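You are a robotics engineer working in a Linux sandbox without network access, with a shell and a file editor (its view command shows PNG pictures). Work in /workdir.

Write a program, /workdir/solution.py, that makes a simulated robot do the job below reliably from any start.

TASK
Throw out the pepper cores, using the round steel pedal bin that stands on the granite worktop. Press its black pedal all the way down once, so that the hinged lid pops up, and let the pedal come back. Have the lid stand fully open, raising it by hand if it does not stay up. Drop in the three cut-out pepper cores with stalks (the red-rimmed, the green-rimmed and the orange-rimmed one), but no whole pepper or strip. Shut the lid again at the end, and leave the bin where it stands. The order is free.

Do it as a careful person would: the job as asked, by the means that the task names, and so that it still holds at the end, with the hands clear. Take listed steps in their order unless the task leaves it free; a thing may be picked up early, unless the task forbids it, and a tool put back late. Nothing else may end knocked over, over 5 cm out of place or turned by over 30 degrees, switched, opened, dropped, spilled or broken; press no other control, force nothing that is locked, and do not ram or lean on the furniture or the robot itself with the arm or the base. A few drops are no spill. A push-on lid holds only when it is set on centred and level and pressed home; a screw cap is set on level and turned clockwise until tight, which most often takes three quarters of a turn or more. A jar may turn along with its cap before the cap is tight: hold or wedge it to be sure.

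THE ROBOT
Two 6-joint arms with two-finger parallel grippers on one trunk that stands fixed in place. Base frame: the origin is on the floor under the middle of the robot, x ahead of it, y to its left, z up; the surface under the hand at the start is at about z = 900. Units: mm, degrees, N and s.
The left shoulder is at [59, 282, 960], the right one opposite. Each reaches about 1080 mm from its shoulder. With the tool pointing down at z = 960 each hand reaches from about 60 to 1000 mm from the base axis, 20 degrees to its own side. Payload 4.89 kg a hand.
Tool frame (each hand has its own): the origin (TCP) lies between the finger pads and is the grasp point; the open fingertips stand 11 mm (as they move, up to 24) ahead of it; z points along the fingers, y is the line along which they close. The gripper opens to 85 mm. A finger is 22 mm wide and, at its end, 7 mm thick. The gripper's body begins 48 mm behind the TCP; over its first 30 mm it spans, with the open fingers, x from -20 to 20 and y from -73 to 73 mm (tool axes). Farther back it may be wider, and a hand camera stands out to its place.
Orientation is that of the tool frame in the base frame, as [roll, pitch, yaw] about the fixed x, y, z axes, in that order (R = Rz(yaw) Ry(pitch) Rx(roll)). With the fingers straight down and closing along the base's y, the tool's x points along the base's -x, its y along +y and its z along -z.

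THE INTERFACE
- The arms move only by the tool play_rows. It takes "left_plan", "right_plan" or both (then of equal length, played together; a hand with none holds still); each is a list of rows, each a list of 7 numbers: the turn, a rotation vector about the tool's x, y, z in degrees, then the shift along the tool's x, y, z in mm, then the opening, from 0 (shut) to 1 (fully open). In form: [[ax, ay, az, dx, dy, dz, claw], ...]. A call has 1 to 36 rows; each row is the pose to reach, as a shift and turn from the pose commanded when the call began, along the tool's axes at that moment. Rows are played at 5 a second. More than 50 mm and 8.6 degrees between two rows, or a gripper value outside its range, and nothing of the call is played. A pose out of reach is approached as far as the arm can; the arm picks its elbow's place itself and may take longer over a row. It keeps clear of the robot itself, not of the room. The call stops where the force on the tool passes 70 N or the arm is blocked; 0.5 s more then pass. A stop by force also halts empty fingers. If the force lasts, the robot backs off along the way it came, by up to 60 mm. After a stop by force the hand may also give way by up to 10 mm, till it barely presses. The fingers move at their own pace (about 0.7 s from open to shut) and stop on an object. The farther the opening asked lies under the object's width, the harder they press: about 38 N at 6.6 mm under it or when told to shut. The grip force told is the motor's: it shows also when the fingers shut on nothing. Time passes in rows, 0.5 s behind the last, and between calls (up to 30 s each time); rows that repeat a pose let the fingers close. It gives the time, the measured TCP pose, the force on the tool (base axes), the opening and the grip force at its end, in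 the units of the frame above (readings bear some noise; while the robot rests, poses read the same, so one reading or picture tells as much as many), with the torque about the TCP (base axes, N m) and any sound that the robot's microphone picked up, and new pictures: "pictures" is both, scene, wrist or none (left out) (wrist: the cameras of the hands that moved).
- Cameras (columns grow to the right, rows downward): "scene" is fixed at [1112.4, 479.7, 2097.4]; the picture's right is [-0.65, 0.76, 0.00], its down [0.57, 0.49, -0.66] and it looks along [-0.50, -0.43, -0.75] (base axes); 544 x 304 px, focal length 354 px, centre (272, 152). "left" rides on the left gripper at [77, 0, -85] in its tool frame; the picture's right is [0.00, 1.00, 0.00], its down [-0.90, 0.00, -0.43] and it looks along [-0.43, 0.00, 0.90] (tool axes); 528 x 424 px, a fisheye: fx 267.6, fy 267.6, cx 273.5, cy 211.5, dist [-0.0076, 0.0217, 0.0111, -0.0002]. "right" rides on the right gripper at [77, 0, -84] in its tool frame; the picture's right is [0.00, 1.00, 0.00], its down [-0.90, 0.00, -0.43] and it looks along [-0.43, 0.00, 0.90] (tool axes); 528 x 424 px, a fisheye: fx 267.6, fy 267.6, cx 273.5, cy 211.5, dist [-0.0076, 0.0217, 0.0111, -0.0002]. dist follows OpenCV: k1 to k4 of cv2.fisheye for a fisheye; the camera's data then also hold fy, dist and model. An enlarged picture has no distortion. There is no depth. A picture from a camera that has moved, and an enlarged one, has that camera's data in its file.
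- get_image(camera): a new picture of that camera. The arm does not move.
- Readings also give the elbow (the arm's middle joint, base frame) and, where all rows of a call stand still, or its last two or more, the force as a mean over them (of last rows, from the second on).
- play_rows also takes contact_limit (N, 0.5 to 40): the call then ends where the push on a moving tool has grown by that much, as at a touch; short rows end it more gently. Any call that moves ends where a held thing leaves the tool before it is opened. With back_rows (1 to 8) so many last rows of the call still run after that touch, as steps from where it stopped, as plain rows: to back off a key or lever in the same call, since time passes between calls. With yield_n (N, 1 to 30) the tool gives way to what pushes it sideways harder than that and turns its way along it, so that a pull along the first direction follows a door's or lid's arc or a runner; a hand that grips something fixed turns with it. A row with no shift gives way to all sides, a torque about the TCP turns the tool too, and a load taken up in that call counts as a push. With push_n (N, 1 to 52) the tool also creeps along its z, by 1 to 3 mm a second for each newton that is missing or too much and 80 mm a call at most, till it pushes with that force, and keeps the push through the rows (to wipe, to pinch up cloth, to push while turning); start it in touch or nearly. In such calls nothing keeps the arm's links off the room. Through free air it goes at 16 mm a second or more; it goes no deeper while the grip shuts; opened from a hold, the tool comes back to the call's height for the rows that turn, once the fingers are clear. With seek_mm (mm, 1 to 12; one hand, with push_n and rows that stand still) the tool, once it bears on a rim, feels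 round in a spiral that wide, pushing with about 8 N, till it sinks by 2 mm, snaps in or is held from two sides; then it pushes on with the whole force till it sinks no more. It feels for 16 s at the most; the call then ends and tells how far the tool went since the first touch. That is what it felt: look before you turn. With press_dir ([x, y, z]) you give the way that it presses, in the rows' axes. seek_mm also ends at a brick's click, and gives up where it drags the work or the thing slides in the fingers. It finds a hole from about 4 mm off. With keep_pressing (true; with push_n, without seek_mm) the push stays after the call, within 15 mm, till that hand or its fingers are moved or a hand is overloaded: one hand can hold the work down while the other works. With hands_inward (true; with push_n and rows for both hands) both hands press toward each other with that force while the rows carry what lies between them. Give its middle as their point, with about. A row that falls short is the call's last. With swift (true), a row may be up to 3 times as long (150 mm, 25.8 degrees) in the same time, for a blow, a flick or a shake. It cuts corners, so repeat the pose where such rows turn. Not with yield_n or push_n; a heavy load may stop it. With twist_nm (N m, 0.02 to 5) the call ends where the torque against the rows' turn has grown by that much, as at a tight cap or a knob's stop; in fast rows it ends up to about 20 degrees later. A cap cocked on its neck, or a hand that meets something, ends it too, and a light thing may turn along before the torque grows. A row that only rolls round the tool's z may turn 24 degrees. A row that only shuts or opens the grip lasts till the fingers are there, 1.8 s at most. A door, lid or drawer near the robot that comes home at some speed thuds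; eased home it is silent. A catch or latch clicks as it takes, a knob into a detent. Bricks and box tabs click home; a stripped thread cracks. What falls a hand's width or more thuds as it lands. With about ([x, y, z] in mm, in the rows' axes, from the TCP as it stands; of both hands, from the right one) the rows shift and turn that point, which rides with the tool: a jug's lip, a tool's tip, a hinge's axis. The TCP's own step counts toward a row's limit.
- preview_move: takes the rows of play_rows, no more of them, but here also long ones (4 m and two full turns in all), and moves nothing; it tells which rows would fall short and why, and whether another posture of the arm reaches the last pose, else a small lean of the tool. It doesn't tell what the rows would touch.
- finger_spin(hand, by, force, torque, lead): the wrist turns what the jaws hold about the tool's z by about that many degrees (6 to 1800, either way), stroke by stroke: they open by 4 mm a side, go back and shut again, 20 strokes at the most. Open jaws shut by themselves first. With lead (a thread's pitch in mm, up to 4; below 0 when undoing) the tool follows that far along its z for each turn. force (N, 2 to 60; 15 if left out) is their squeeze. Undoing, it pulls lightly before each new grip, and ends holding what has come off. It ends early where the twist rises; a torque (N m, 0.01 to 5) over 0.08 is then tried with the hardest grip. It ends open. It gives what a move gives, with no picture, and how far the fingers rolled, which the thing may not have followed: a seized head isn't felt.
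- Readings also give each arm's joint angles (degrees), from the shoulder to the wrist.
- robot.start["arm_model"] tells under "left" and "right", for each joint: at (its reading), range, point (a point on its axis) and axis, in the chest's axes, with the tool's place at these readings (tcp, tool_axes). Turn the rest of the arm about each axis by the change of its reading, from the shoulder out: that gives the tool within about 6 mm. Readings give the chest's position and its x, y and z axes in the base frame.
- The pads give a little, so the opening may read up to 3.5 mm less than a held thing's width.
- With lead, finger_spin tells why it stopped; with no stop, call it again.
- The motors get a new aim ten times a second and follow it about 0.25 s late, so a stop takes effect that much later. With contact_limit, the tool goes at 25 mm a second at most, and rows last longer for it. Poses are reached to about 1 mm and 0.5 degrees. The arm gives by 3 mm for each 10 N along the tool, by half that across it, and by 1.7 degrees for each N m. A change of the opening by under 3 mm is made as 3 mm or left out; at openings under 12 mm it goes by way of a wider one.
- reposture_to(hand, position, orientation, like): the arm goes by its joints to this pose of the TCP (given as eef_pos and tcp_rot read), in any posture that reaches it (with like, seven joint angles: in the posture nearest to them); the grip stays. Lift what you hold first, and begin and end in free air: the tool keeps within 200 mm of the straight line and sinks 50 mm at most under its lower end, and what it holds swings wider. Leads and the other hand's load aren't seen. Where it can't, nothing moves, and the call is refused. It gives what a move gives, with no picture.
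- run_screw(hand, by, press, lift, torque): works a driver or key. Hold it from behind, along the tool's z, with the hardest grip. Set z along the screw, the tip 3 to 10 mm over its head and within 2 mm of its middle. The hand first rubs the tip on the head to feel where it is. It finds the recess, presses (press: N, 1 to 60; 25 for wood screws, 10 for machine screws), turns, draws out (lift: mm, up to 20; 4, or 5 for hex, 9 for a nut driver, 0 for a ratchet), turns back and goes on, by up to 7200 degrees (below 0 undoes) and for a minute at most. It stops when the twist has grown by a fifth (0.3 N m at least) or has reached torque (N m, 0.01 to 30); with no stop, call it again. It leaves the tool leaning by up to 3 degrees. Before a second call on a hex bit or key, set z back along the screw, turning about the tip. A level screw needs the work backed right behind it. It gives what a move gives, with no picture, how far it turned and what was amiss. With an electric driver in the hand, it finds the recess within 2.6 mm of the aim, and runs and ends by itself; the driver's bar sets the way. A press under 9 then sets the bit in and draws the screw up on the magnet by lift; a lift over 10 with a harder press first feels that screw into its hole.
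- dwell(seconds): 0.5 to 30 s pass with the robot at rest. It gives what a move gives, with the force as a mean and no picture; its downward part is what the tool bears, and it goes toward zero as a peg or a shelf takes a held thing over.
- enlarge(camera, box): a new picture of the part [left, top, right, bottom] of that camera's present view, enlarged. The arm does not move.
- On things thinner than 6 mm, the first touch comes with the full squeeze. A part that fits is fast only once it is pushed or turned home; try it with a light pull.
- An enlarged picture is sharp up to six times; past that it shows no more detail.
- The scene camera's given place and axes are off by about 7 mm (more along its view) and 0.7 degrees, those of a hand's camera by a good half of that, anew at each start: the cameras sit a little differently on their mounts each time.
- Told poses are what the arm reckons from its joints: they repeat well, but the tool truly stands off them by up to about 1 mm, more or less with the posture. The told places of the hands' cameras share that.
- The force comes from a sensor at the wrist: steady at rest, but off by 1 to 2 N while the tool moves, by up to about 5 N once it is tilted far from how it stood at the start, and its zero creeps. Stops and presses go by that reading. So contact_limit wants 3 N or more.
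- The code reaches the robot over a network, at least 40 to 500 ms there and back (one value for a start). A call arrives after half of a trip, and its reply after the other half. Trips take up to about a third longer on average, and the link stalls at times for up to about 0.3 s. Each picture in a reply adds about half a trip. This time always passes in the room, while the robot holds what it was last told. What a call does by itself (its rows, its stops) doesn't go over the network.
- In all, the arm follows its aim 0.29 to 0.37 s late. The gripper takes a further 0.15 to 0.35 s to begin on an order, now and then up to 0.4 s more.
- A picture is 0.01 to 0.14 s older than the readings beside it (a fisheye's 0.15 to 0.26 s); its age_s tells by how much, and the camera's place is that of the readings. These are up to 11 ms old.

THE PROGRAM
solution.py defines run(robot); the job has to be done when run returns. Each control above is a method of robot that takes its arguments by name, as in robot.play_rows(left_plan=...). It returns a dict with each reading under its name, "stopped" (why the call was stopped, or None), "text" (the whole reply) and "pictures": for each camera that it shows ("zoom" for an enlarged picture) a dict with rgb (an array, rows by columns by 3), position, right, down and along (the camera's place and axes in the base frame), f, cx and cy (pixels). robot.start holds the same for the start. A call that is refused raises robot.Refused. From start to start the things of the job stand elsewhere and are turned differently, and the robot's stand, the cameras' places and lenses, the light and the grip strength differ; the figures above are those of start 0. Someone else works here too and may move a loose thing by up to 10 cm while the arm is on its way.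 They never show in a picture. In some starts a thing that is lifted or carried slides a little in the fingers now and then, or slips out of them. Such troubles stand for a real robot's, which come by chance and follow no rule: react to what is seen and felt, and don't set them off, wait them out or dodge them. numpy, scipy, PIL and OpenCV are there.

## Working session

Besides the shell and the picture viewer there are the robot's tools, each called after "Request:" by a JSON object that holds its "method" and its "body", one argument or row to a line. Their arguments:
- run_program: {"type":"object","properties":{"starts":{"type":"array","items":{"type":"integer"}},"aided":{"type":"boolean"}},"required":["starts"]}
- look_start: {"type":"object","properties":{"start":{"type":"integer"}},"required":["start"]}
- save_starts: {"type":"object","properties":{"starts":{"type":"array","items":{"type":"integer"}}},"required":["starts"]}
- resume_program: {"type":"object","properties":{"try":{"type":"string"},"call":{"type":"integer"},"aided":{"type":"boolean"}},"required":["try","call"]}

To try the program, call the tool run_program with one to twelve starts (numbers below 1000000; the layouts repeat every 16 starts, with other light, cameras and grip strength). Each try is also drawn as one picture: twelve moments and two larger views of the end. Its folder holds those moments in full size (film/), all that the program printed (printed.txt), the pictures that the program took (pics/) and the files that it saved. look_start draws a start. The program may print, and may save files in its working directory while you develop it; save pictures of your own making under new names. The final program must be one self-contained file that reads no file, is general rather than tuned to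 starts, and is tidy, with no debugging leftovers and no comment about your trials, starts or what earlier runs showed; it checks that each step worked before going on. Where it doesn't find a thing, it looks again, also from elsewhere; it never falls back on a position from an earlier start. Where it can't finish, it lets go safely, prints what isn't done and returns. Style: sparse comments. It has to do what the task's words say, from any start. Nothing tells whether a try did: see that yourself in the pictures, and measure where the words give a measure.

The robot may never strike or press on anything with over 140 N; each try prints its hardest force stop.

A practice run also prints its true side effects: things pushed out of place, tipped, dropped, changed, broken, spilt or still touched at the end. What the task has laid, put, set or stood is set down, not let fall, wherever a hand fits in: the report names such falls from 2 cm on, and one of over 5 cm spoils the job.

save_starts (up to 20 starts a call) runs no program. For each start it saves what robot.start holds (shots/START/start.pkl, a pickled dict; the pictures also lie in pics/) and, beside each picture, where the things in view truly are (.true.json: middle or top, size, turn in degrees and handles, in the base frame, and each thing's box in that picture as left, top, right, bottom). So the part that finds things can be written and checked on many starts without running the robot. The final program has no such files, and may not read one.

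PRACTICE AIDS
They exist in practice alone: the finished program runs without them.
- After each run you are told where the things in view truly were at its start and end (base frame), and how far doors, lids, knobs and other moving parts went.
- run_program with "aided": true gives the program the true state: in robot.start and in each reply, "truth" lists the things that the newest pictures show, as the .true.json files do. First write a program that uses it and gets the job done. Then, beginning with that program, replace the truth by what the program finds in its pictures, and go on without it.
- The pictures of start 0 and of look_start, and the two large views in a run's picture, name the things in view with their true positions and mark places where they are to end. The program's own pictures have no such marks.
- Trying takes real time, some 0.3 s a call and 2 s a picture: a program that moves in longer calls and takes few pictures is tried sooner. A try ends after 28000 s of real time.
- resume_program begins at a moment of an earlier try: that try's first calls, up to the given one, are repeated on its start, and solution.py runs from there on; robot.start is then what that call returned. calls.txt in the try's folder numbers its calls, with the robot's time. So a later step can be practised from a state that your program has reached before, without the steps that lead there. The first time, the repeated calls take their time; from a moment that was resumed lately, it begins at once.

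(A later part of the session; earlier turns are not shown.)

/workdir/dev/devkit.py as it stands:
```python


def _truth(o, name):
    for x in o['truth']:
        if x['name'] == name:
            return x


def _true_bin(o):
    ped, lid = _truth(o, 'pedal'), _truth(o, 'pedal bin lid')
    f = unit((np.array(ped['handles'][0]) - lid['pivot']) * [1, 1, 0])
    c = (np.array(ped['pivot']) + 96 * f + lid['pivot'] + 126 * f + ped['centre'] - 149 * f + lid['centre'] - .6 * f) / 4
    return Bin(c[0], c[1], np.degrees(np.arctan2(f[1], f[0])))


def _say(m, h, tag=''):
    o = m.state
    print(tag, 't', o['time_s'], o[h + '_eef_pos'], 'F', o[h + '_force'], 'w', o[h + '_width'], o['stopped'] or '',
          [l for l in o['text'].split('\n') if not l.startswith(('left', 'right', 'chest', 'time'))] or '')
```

View /tmp/m.png

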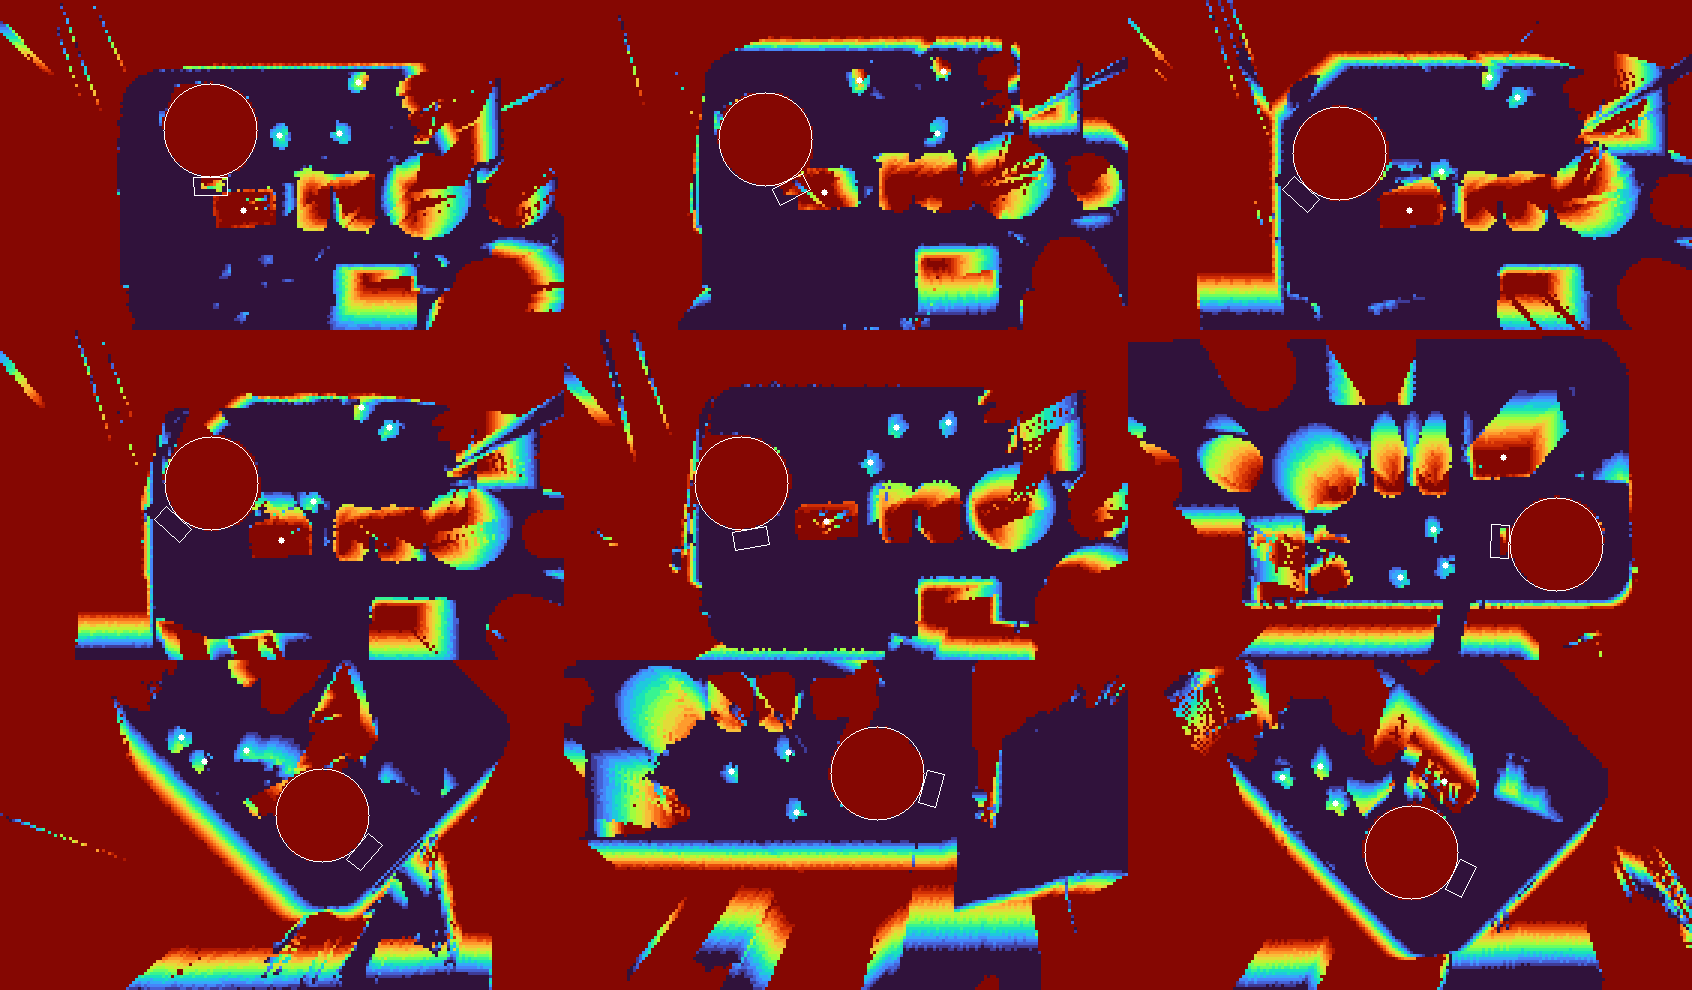

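```bash
cd /workdir && ls -la . src dev && cat dev/build.sh && cat src/a_geom.py src/b_vision.py
```

```text
.:
total 76
drwxr-xr-x  8 agent agent  4096 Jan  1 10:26 .
drwxr-xr-x 22 root  root   4096 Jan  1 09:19 ..
drwxr-xr-x  2 agent agent  4096 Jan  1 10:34 dev
drwxr-xr-x  2 agent agent  4096 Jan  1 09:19 pics
drwxr-xr-x 38 agent agent  4096 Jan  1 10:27 runs
drwxr-xr-x 18 agent agent  4096 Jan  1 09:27 shots
-rw-r--r--  1 agent agent 40408 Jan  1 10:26 solution.py
drwxr-xr-x  2 agent agent  4096 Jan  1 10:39 src
drwxr-xr-x  3 agent agent  4096 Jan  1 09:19 start0
-rw-r--r--  1 agent agent   931 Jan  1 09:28 summ.py

dev:
total 1744
drwxr-xr-x 2 agent agent    4096 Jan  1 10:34 .
drwxr-xr-x 8 agent agent    4096 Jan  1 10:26 ..
-rw-r--r-- 1 agent agent    2473 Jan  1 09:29 base0.py
-rwxr-xr-x 1 agent agent     186 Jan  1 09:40 build.sh
-rw-r--r-- 1 agent agent 1722007 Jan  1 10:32 data.pkl
-rw-r--r-- 1 agent agent     703 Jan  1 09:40 devkit.py
-rw-r--r-- 1 agent agent     656 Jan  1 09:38 lay.py
-rw-r--r-- 1 agent agent     364 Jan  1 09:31 mont.py
-rw-r--r-- 1 agent agent    2039 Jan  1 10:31 off.py
-rw-r--r-- 1 agent agent     295 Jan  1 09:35 util.py
-rw-r--r-- 1 agent agent    2414 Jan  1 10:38 vis.py
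-rw-r--r-- 1 agent agent    1004 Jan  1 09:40 x1.py
-rw-r--r-- 1 agent agent    1373 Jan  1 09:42 x2.py
-rw-r--r-- 1 agent agent    1342 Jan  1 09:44 x3.py
-rw-r--r-- 1 agent agent    1877 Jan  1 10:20 x4.py
-rw-r--r-- 1 agent agent     744 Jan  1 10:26 x5.py

src:
total 80
drwxr-xr-x 2 agent agent  4096 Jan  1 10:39 .
drwxr-xr-x 8 agent agent  4096 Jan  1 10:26 ..
-rw-r--r-- 1 agent agent  9057 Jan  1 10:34 a_geom.py
-rw-r--r-- 1 agent agent 13866 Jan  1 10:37 b_vision.py
-rw-r--r-- 1 agent agent  7546 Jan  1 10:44 bb_cores.py
-rw-r--r-- 1 agent agent  9579 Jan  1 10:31 c_motion.py
-rw-r--r-- 1 agent agent  5847 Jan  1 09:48 d_lid.py
-rw-r--r-- 1 agent agent 14956 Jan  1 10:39 e_job.py
#!/bin/bash
cd /workdir
if [ -n "$1" ]; then cat src/*.py dev/devkit.py dev/$1 > solution.py; else cat src/*.py > solution.py; fi
python3 -m py_compile solution.py && rm -rf __pycache__
"""Throws the three pepper cores into the pedal bin. Units: mm, degrees, N."""
from dataclasses import dataclass, replace
from functools import cached_property
from itertools import product

import cv2
import numpy as np
from scipy import ndimage
from scipy.spatial.transform import Rotation

X, Y, Z = np.eye(3)
HANDS = ("left", "right")
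FULL_GAP = 85.0

# Heights are above the worktop; the bin's x axis points at its pedal.
WORKTOP = 900.0
CLUTTER = 175.0
BIN_RADIUS, BIN_HEIGHT = 125.0, 345.0
HINGE = np.array([-126.0, 0.0, 349.0])
LID_OPEN = 94.0
PEDAL_TOP, PEDAL_TRAVEL = 44.0, 26.0
CORE_HEIGHT = 17.0


class Failed(Exception):
    pass


def unit(v):
    v = np.asarray(v, float)
    return v / np.linalg.norm(v, axis=-1, keepdims=True)


def heading(degrees):
    a = np.radians(degrees)
    return np.stack([np.cos(a), np.sin(a), np.zeros_like(a)], -1)


def turn(axis, degrees):
    return Rotation.from_rotvec(np.asarray(axis, float) * np.radians(degrees)).as_matrix()


def tool_axes(z, x_hint):
    z = unit(z)
    x = unit(x_hint - z * np.dot(x_hint, z))
    return np.column_stack([x, np.cross(z, x), z])


def leaning(azimuth, tilt, x_azimuth):
    """Tool pointing down, its back leant toward azimuth, its camera side toward x_azimuth."""
    return turn(heading(azimuth + 90.0), tilt) @ tool_axes(-Z, heading(x_azimuth))


def straight(a, b, step=10.0, angle=3.0):
    """Poses from a to b, both included."""
    (p, R), (q, Q) = a, b
    twist = Rotation.from_matrix(R.T @ Q).as_rotvec()
    n = int(np.ceil(max(np.linalg.norm(q - p) / step, np.degrees(np.linalg.norm(twist)) / angle, 1)))
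    s = np.linspace(0, 1, n + 1)[:, None]
    return p + s * (q - p), R @ Rotation.from_rotvec(s * twist).as_matrix()


def through(poses, **steps):
    legs = [straight(a, b, **steps) for a, b in zip(poses, poses[1:])]
    return tuple(np.concatenate([legs[0][k][:1]] + [leg[k][1:] for leg in legs]) for k in (0, 1))


def fingertip(gap):
    return 24.0 - 13.0 * (gap / FULL_GAP) ** 2


def hand_spheres(gap, loaded=False):
    """Rows of x, y, z, radius in the tool frame; the first eleven are the fingers and their load."""
    tip, half = fingertip(gap), gap / 2
    rows = [(x, s * (half + 3.5), tip - z, 7) for s in (-1, 1) for x in (-5, 5) for z in (6, 22)]
    rows += [(0, s * (half + 8), tip - 40, 15) for s in (-1, 1)]
    rows += [(0, 0, 10, 30) if loaded else (0, 0, -60, 1)]
    for s in (-1, 1):
        rows += [(0, s * (half + 15), tip - 55, 17), (0, s * (32 + half * 0.6), -66 + gap * 0.03, 18),
                 (0, s * (48 + half * 0.25), -84, 18), (0, s * 20, -72, 25)]
    rows += [(0, 0, -115, 42), (-38, 0, -101, 25), (52, 0, -113, 16), (79, 0, -98, 25)]
    return np.array(rows, float)


class Arm:
    """Kinematics of one arm in its start posture; the right arm mirrors the left."""

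    def __init__(self, name, start):
        model = start["arm_model"][name]
        self.side = 1.0 if name == "left" else -1.0
        self.mirror = np.array([1.0, self.side, 1.0])
        point = np.array(model["point"]) * self.mirror
        self.base = point[0] + np.array(start["chest position"]) * self.mirror
        first = np.array(model["axis"][1]) * self.mirror * self.side
        across = (point - point[0]) @ first
        self.shoulder_offset, self.elbow_offset, self.wrist_offset = across[1], across[3], across[5]
        self.upper = np.linalg.norm(np.cross(point[3] - point[1], first))
        self.fore = np.linalg.norm(point[4] - point[3])
        last = np.array(model["axis"][6]) * self.mirror
        self.neck = np.linalg.norm(np.cross(point[6] - point[5], last))
        self.tool = abs((np.array(model["tcp"]) * self.mirror - point[5]) @ last)
        limits = np.delete(np.array(model["range"], float), 2, 0) + [5, -5]
        limits[2] = max(limits[2, 0], 14), limits[2, 1]
        limits[4] = 16, 164
        self.low, self.high = limits.T
        self.loaded = False

    def chain(self, q):
        """Joint places and axes of the left-hand version, for rows of joint angles."""
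        q = np.radians(np.atleast_2d(q))
        c, s = (lambda a: np.cos(a)[:, None]), (lambda a: np.sin(a)[:, None])
        out = heading(-np.degrees(q[:, 0]))
        left = np.cross(Z, out)
        pitch = q[:, 1] + q[:, 2] - q[:, 3]
        upper = self.upper * (s(q[:, 1]) * out + c(q[:, 1]) * Z)
        fore = self.fore * (s(q[:, 1] + q[:, 2]) * out + c(q[:, 1] + q[:, 2]) * Z)
        neck = c(pitch) * out - s(pitch) * Z
        z = -s(q[:, 4]) * (s(pitch) * out + c(pitch) * Z) - c(q[:, 4]) * left
        x = -c(q[:, 5]) * neck + s(q[:, 5]) * np.cross(z, neck)
        wrist = self.base + upper + fore + self.wrist_offset * left
        tcp = wrist + self.neck * neck + self.tool * z
        return left, upper, fore, neck, wrist, tcp, np.stack([x, np.cross(z, x), z], -1)

    def forward(self, q):
        *_, tcp, R = self.chain(q)
        return tcp * self.mirror, R * np.outer(self.mirror, self.mirror)

    def inverse(self, p, R):
        """Joint angles, NaN where the pose is out of reach."""
        p = np.reshape(p, (-1, 3)) * self.mirror
        R = np.reshape(R, (-1, 3, 3)) * np.outer(self.mirror, self.mirror)
        x, z = R[:, :, 0], R[:, :, 2]
        w = p - self.tool * z - self.base

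        def dot(a, b):
            return np.sum(a * b, -1)

        with np.errstate(invalid="ignore"):
            swing = np.arctan2(w[:, 1], w[:, 0]) - np.arcsin(self.wrist_offset / np.hypot(w[:, 0], w[:, 1]))
            out = heading(np.degrees(swing))
            bend = np.arccos(-dot(z, np.cross(Z, out)))
            pitch = np.arctan2(-dot(z, out), -z[:, 2])
            neck = np.cos(pitch)[:, None] * out - np.sin(pitch)[:, None] * Z
            w = w - self.neck * neck
            r, h = dot(w, out), w[:, 2]
            elbow = np.arccos((r * r + h * h - self.upper ** 2 - self.fore ** 2) / (2 * self.upper * self.fore))
            lift = np.arctan2(r, h) - np.arctan2(self.fore * np.sin(elbow), self.upper + self.fore * np.cos(elbow))
            roll = np.arctan2(dot(x, np.cross(z, neck)), -dot(x, neck))
            q = np.degrees(np.stack([-swing, lift, elbow, lift + elbow - pitch, bend, roll], -1))
            q[:, 3] = (q[:, 3] + 76) % 360 - 76
        q[~np.all((q >= self.low) & (q <= self.high), 1)] = np.nan
        return q

    def spheres(self, q, gap):
        """Centres, radii and link numbers (upper arm 0, forearm 1, wrist 2, hand 3, fingers 4)."""
        left, upper, fore, neck, wrist, tcp, R = self.chain(q)
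        shoulder = self.base + self.shoulder_offset * left
        elbow = self.base + upper + self.elbow_offset * left
        head, z = wrist + self.neck * neck, R[:, :, 2]
        links = [(shoulder + upper * k, 60, 0) for k in (0.3, 0.47, 0.65, 0.82, 1.0)]
        links += [(elbow - 65 * left, 62, 0), (elbow, 62, 0)]
        links += [(elbow + fore * k, 48, 1) for k in (0.17, 0.33, 0.48, 0.62, 0.75, 0.88)]
        links += [(wrist + left * k, 48, 2) for k in (140, 100, 55)]
        links += [(wrist + neck * k, 48, 2) for k in (-18, 20, 60)]
        links += [(head + z * k, r, 2) for k, r in ((-18, 48), (20, 46), (55, 44), (90, 44))]
        hand = hand_spheres(gap, self.loaded)
        centres = np.concatenate([np.stack([k[0] for k in links], 1),
                                  tcp[:, None] + hand[:, :3] @ R.transpose(0, 2, 1)], 1)
        radii = np.r_[[k[1] for k in links], hand[:, 3]]
        number = np.r_[[k[2] for k in links], [4] * 11, [3] * (len(hand) - 11)]
        return centres * self.mirror, radii, number


def outside(*overshoots):
    """Distance to a solid, from how far a point lies beyond it along each of its axes."""
    d = np.stack(np.broadcast_arrays(*overshoots))
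    return np.linalg.norm(np.maximum(d, 0), axis=0) + np.minimum(d.max(0), 0)


@dataclass(frozen=True)
class Bin:
    x: float
    y: float
    yaw: float = 0.0
    lid: float = 0.0
    pedal: float = PEDAL_TOP

    @property
    def frame(self):
        return np.array([self.x, self.y, WORKTOP]), turn(Z, self.yaw)

    @property
    def lid_frame(self):
        """At the hinge, x toward the tab, z out of the lid's top."""
        p, R = self.frame
        return p + R @ HINGE, R @ turn(-Y, self.lid)

    def place(self, local):
        p, R = self.frame
        return p + np.asarray(local, float) @ R.T

    def body_distance(self, points, hollow=False):
        p, R = self.frame
        x, y, z = np.moveaxis((points - p) @ R, -1, 0)
        r = np.hypot(x, y)
        wall = outside(abs(r - BIN_RADIUS + 7) - 7 if hollow else r - BIN_RADIUS, z - BIN_HEIGHT)
        return np.minimum(wall, outside(abs(x - 150) - 25, abs(y) - 45, z - self.pedal))

    def lid_distance(self, points):
        p, R = self.lid_frame
        x, y, z = np.moveaxis((points - p) @ R, -1, 0)
        r = np.hypot(x + HINGE[0], y)
        dome = 32 - 22 * np.minimum(r / BIN_RADIUS, 1) ** 2
        return np.minimum(outside(r - BIN_RADIUS, np.maximum(z - dome, -3 - z)),
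                          outside(abs(x - 260) - 14, abs(y) - 35, abs(z - 2) - 3))


class View:
    """A picture with its camera. mount is the camera's mounting error (shift, turn), shared by its views."""

    def __init__(self, picture, camera, mount, spheres):
        self.camera, self.mount = camera, mount
        self.rgb = np.asarray(picture["rgb"], np.float32)
        self.told_position = np.array(picture["position"], float)
        self.told_axes = np.array([picture[k] for k in ("right", "down", "along")], float)
        self.focal = np.array([picture["f"], picture.get("fy", picture["f"])], float)
        self.centre = np.array([picture["cx"], picture["cy"]], float)
        self.size = np.array(self.rgb.shape[1::-1])
        self.fisheye = picture.get("dist") is not None and np.any(picture["dist"])
        angles = np.linspace(0, np.pi if self.fisheye else 1.5, 800)
        self.lens = angles, (angles * np.polyval([*picture["dist"][::-1], 1], np.minimum(angles, 1.4) ** 2)
                             if self.fisheye else np.tan(angles))
        self.spheres = spheres

    @property
    def position(self):
        return self.told_position + self.mount[:3] @ self.told_axes

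    @property
    def axes(self):
        return Rotation.from_rotvec(self.mount[3:], degrees=True).as_matrix() @ self.told_axes

    def project(self, points):
        v = (points - self.position) @ self.axes.T
        off = np.hypot(v[..., 0], v[..., 1]) + 1e-9
        radius = np.interp(np.arctan2(off, v[..., 2]), *self.lens)
        return self.centre + self.focal * v[..., :2] * (radius / off)[..., None]

    def rays(self, pixels):
        v = (pixels - self.centre) / self.focal
        radius = np.linalg.norm(v, axis=-1, keepdims=True) + 1e-9
        angle = np.interp(radius, *self.lens[::-1])
        return np.concatenate([v * np.sin(angle) / radius, np.cos(angle)], -1) @ self.axes

    def on_level(self, pixels, height):
        """Where the pixels' rays meet the plane at that height above the worktop."""
        rays = self.rays(np.asarray(pixels, float))
        return self.position + rays * (WORKTOP + height - self.position[2]) / np.minimum(rays[..., 2:], -1e-3)

    @cached_property
    def usable(self):
        """Pixels inside the lens's circle that don't show the robot."""
        pixels = np.stack(np.meshgrid(*(np.arange(n // 4) * 4 + 1.5 for n in self.size)), -1)
        toward = self.spheres[:, :3] - self.position
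        distance, radius = np.linalg.norm(toward, axis=1), self.spheres[:, 3] + 2
        away = distance > radius + 22
        hidden = self.rays(pixels) @ unit(toward[away]).T > np.sqrt(1 - (radius / distance)[away] ** 2)
        usable = ~hidden.any(-1) & (np.linalg.norm((pixels - self.centre) / self.focal, axis=-1) < 1.1)
        usable = cv2.resize(usable.astype(np.uint8), tuple(self.size), interpolation=cv2.INTER_NEAREST)
        return ndimage.binary_erosion(usable, iterations=2)

    def lookup(self, image, pixels):
        x, y = np.moveaxis(np.clip(np.rint(pixels), 0, self.size - 1).astype(int), -1, 0)
        return image[y, x]

    def shows(self, pixels):
        return self.lookup(self.usable, pixels)

    @cached_property
    def edges(self):
        """For each of twelve directions, how clearly an edge across it passes near each pixel (0 to 1)."""
        tone = cv2.GaussianBlur(np.log(self.rgb + 25), (0, 0), 1.1)
        gx, gy = (cv2.Sobel(tone, -1, *d) / 8 for d in ((1, 0), (0, 1)))
        strongest = np.argmax(gx * gx + gy * gy, -1)[..., None]
        gx, gy = (np.take_along_axis(g, strongest, -1)[..., 0] for g in (gx, gy))
        size, angle = np.hypot(gx, gy), np.arctan2(gy, gx)
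        strength = np.clip((size - 0.008) / 0.04, 0, 1) * self.usable
        maps = [strength * np.cos(angle - a) ** 8 for a in np.arange(12, dtype=np.float32) * np.pi / 12]
        return np.stack([cv2.GaussianBlur(cv2.dilate(m.astype(np.float32), np.ones((3, 3))), (0, 0), 1.2) for m in maps], -1)

    def normals(self, points, tangents):
        pixels = self.project(points)
        along = unit(self.project(points + tangents) - pixels + 1e-12)
        return pixels, along[..., ::-1] * [1, -1]

    def edge_support(self, points, tangents):
        """Edge clarity at each of the points, and whether it is in sight."""
        pixels, normals = self.normals(points, tangents)
        direction = np.rint(np.arctan2(normals[..., 1], normals[..., 0]) * 12 / np.pi).astype(int) % 12
        x, y = np.moveaxis(np.clip(np.rint(pixels), 0, self.size - 1).astype(int), -1, 0)
        return self.edges[y, x, direction], self.usable[y, x]

    def nearest_edges(self, pixels, normals, reach, polarity):
        """Offset along each normal to the clearest edge within reach, and its clarity."""
        steps = np.arange(-reach - 1, reach + 1.1, 0.5)
        across = normals[:, ::-1] * [1, -1]
        grid = (pixels[:, None, None] + normals[:, None, None] * steps[:, None, None]
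                + across[:, None, None] * np.arange(-2, 3)[:, None]).astype(np.float32).reshape(len(pixels), -1, 2)
        profile = cv2.remap(self.rgb, grid, None, cv2.INTER_LINEAR, borderMode=cv2.BORDER_REPLICATE)
        profile = profile.reshape(len(pixels), len(steps), 5, 3).mean(2)
        slope = ndimage.gaussian_filter1d(profile, 1.6, axis=1, order=1, mode="nearest") * 2
        size = np.sqrt(np.mean(slope ** 2, -1))
        peak = (size[:, 1:-1] > size[:, :-2]) & (size[:, 1:-1] >= size[:, 2:])
        peak &= slope[:, 1:-1].sum(-1) * polarity[:, None] >= 0
        clarity = np.clip((size / (profile.mean(-1) + 25) - 0.012) / 0.06, 0, 1)[:, 1:-1] * peak
        best = np.argmax(clarity * np.exp(-0.5 * (steps[1:-1] / (0.6 * reach)) ** 2), 1)
        row = np.arange(len(pixels))
        before, top, after = (size[row, best + k] for k in range(3))
        fine = 0.25 * (before - after) / np.minimum(before - 2 * top + after, -1e-6)
        return steps[best + 1] + np.clip(fine, -0.25, 0.25), clarity[row, best]


def revolved(profile):
    return np.vstack([heading(np.arange(0.0, 360, 4)) * r + z * Z for r, z in profile])


def slab(x, y, z, corner):
    arc = heading(np.arange(0.0, 360, 15)) * corner
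    return np.vstack([arc + c for c in product((x[0] + corner, x[1] - corner), (corner - y, y - corner), z)])


WALL_SHAPE = revolved([(122, 18), (122, 335)])
BAND = 123.5, 337.2, 344.0
LID_SHAPE = revolved([(124.5, -1.5), (124.5, 8.5), (115, 18.5), (100, 25), (70, 30), (35, 32.5), (0, 33)]) - HINGE[0] * X
TAB_SHAPE = slab((246, 268.5), 35, (2, 6.5), 2)
PEDAL_SHAPE = slab((125.5, 174), 46.5, (37, 43), 10)


def outline(solid, eye, spacing):
    """Points and tangents along the silhouette of a convex solid; the normals made from them point outward."""
    v = (solid - eye) @ tool_axes(solid.mean(0) - eye, np.array([0.3, 0.5, 0.8]))
    flat = v[:, :2] / np.maximum(v[:, 2:], 1)
    loop = solid[cv2.convexHull((flat * 1000).astype(np.float32), returnPoints=False)[:, 0]]
    sides = np.roll(loop, -1, 0) - loop
    ends = np.r_[0, np.cumsum(np.linalg.norm(sides, axis=1))]
    at = np.arange(spacing / 2, ends[-1], spacing)
    k = np.searchsorted(ends, at) - 1
    return loop[k] + unit(sides[k]) * (at - ends[k])[:, None], unit(sides[k])


def bin_contours(bin_, eye, parts):
    """Rows of point, tangent, polarity (1 where the normal should point to the brighter side) and part number."""
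    base, R = bin_.frame
    hinge, Q = bin_.lid_frame
    facing = np.degrees(np.arctan2(*(eye - base)[1::-1]))
    half = np.degrees(np.arccos(min(BIN_RADIUS / np.linalg.norm((eye - base)[:2]), 1)))
    front = facing + np.linspace(-0.85, 0.85, 15) * half

    def ring(radius, height, angles):
        return base + heading(angles) * radius + height * Z, heading(angles - 90)

    found = []
    if "body" in parts:
        points, tangents = outline(base + WALL_SHAPE, eye, 20)
        upright = abs(tangents[:, 2]) > 0.9
        found += [(points[upright], tangents[upright], 0, 0), (*ring(*BAND[:2], front), 1, 1)]
        found.append((*outline(hinge + LID_SHAPE @ Q.T, eye, 18), 0, 2))
        if bin_.lid > 30:
            found.append((*ring(BAND[0], BAND[2], facing + np.linspace(half, 360 - half, 20)), 0, 3))
    if "handles" in parts:
        found.append((*outline(hinge + TAB_SHAPE @ Q.T, eye, 8), 1, 4))
        found.append((*outline(base + PEDAL_SHAPE @ R.T, eye, 10), 0, 5))
    rows = np.vstack([np.column_stack([p, t, np.tile(labels, (len(p), 1))]) for p, t, *labels in found])
    return rows[~hidden_by_bin(bin_, rows[:, :3], eye)]


def hidden_by_bin(bin_, points, eye):
    along = points[..., None, :] + unit(eye - points)[..., None, :] * np.r_[2, 6, 12:420:12][:, None]
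    return (np.minimum(bin_.body_distance(along) + 4.5, bin_.lid_distance(along) + 1.5) < 0).any(-1)


CAMERAS = (*HANDS, "scene")


class BinFinder:
    """Fits the bin's outline to pictures, and with it the mounting errors of the cameras."""

    def __init__(self):
        self.errors = np.zeros(18)
        self.mounts = dict(zip(CAMERAS, self.errors.reshape(3, 6)))
        self.certainty = np.diag(np.array([2.5, 2.5, 5, 0.3, 0.3, 0.3] * 2 + [5, 5, 9, 0.5, 0.5, 0.5]) ** -2)

    def support(self, views, bin_, parts, shifts=np.zeros((1, 3))):
        """Mean edge clarity along the bin's contours, for each shift of the bin."""
        total, count = 0.0, 0.0
        for view in views:
            rows = bin_contours(bin_, view.position, parts)
            clarity, seen = view.edge_support(rows[:, :3] + shifts[:, None], rows[:, 3:6])
            total, count = total + (clarity * seen).sum(1), count + seen.sum(1)
        return total / (count + 25)

    def search(self, views, around, reach):
        """Likely places of the bin within reach (x, y) of a guess, the likeliest first."""
        fine = np.array(list(product(np.arange(-49.0, 50, 7), np.arange(-49.0, 50, 7), [0])))
        places, scores = [], []
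        for dx, dy in product(*(np.arange(-(r // 105), r // 105 + 1) * 105.0 for r in np.add(reach, 50))):
            anchor = replace(around, x=around.x + dx, y=around.y + dy)
            if all(anchor.body_distance(view.position) > 10 for view in views):
                places.append(fine[:, :2] + [anchor.x, anchor.y])
                scores.append(self.support(views, anchor, ("body",), fine))
        places, scores, found = np.vstack(places), np.concatenate(scores), []
        for _ in range(3):
            x, y = places[scores.argmax()]
            found.append(replace(around, x=x, y=y))
            scores[np.hypot(*(places - [x, y]).T) < 30] = -1
        return found

    def facing(self, views, bin_):
        """The bin turned so that its pedal and tab match the pictures, and how far that beats other turns."""
        yaws = np.arange(0.0, 360, 3)
        parts = ("body", "handles") if bin_.lid > 30 else ("handles",)
        scores = np.array([self.support(views, replace(bin_, yaw=yaw), parts)[0] for yaw in yaws])
        best = yaws[scores.argmax()]
        return replace(bin_, yaw=best), scores.max() - scores[abs((yaws - best + 180) % 360 - 180) > 25].max()

    def equations(self, view, bin_, parts, reach):
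        """For the contour points in sight: how they move with each unknown, edge offsets and clarities."""
        rows = bin_contours(bin_, view.position, parts)
        pixels, normals = view.normals(rows[:, :3], rows[:, 3:6])
        seen = view.shows(pixels)
        rows, pixels, normals = rows[seen], pixels[seen], normals[seen]
        if not len(rows):
            return np.zeros((0, 22)), np.zeros(0), np.zeros(0), np.zeros(0), rows
        points = rows[:, :3]
        slope = np.stack([np.sum((view.project(points + axis) - pixels) * normals, 1) for axis in np.eye(3)], 1)
        scale = np.linalg.norm(slope, axis=1)
        offsets, clarity = view.nearest_edges(pixels, normals, round(reach * max(np.median(scale), 0.7)), rows[:, 6])
        hinge, Q = bin_.lid_frame
        moves = np.zeros((len(rows), 22))
        moves[:, :2] = slope[:, :2]
        moves[:, 2] = np.radians(np.cross(points - bin_.frame[0], slope)[:, 2])
        moves[:, 3] = -np.radians(np.cross(points - hinge, slope) @ Q[:, 1]) * np.isin(rows[:, 7], (2, 4))
        k = 4 + 6 * CAMERAS.index(view.camera)
        moves[:, k:k + 3] = -slope @ view.told_axes.T
        moves[:, k + 3:k + 6] = np.radians(np.cross(points - view.position, slope) @ view.axes.T)
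        return moves, offsets, clarity, np.hypot(0.7, 0.9 * scale), rows

    def fit(self, views, bin_, spread=(40, 40, 20, 0.01), parts=("body", "handles"), learn=False):
        """The fitted bin and the share of its contours that the pictures bear out."""
        prior = np.zeros((22, 22))
        prior[:4, :4], prior[4:, 4:] = np.diag(np.array(spread, float) ** -2), self.certainty
        first = np.r_[bin_.x, bin_.y, bin_.yaw, bin_.lid, self.errors]
        state = first.copy()
        for reach in (10, 10, 7, 5, 4, 3, 3):
            moves, offsets, clarity, sigma, rows = map(np.concatenate, zip(*(self.equations(v, bin_, parts, reach) for v in views)))
            step = np.zeros(22)
            for _ in range(4):
                misses = (offsets - moves @ step) / sigma
                # Neighbouring points share their errors, so each counts for a fraction.
                weights = 0.15 * clarity / sigma ** 2 / (1 + (misses / (0.3 * reach)) ** 2)
                certainty = prior + moves.T * weights @ moves
                step = np.linalg.solve(certainty, moves.T @ (weights * offsets) + prior @ (first - state))
            state += step
            bin_, self.errors[:] = Bin(*state[:4]), state[4:]
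        self.last = rows, misses * sigma, clarity, moves
        self.covariance = np.linalg.inv(certainty)
        if learn:
            self.certainty = np.linalg.inv(self.covariance[4:, 4:])
        else:
            self.errors[:] = first[4:]
        return bin_, np.sum((clarity > 0.3) & (abs(misses) < 1)) / (len(misses) + 10)
```

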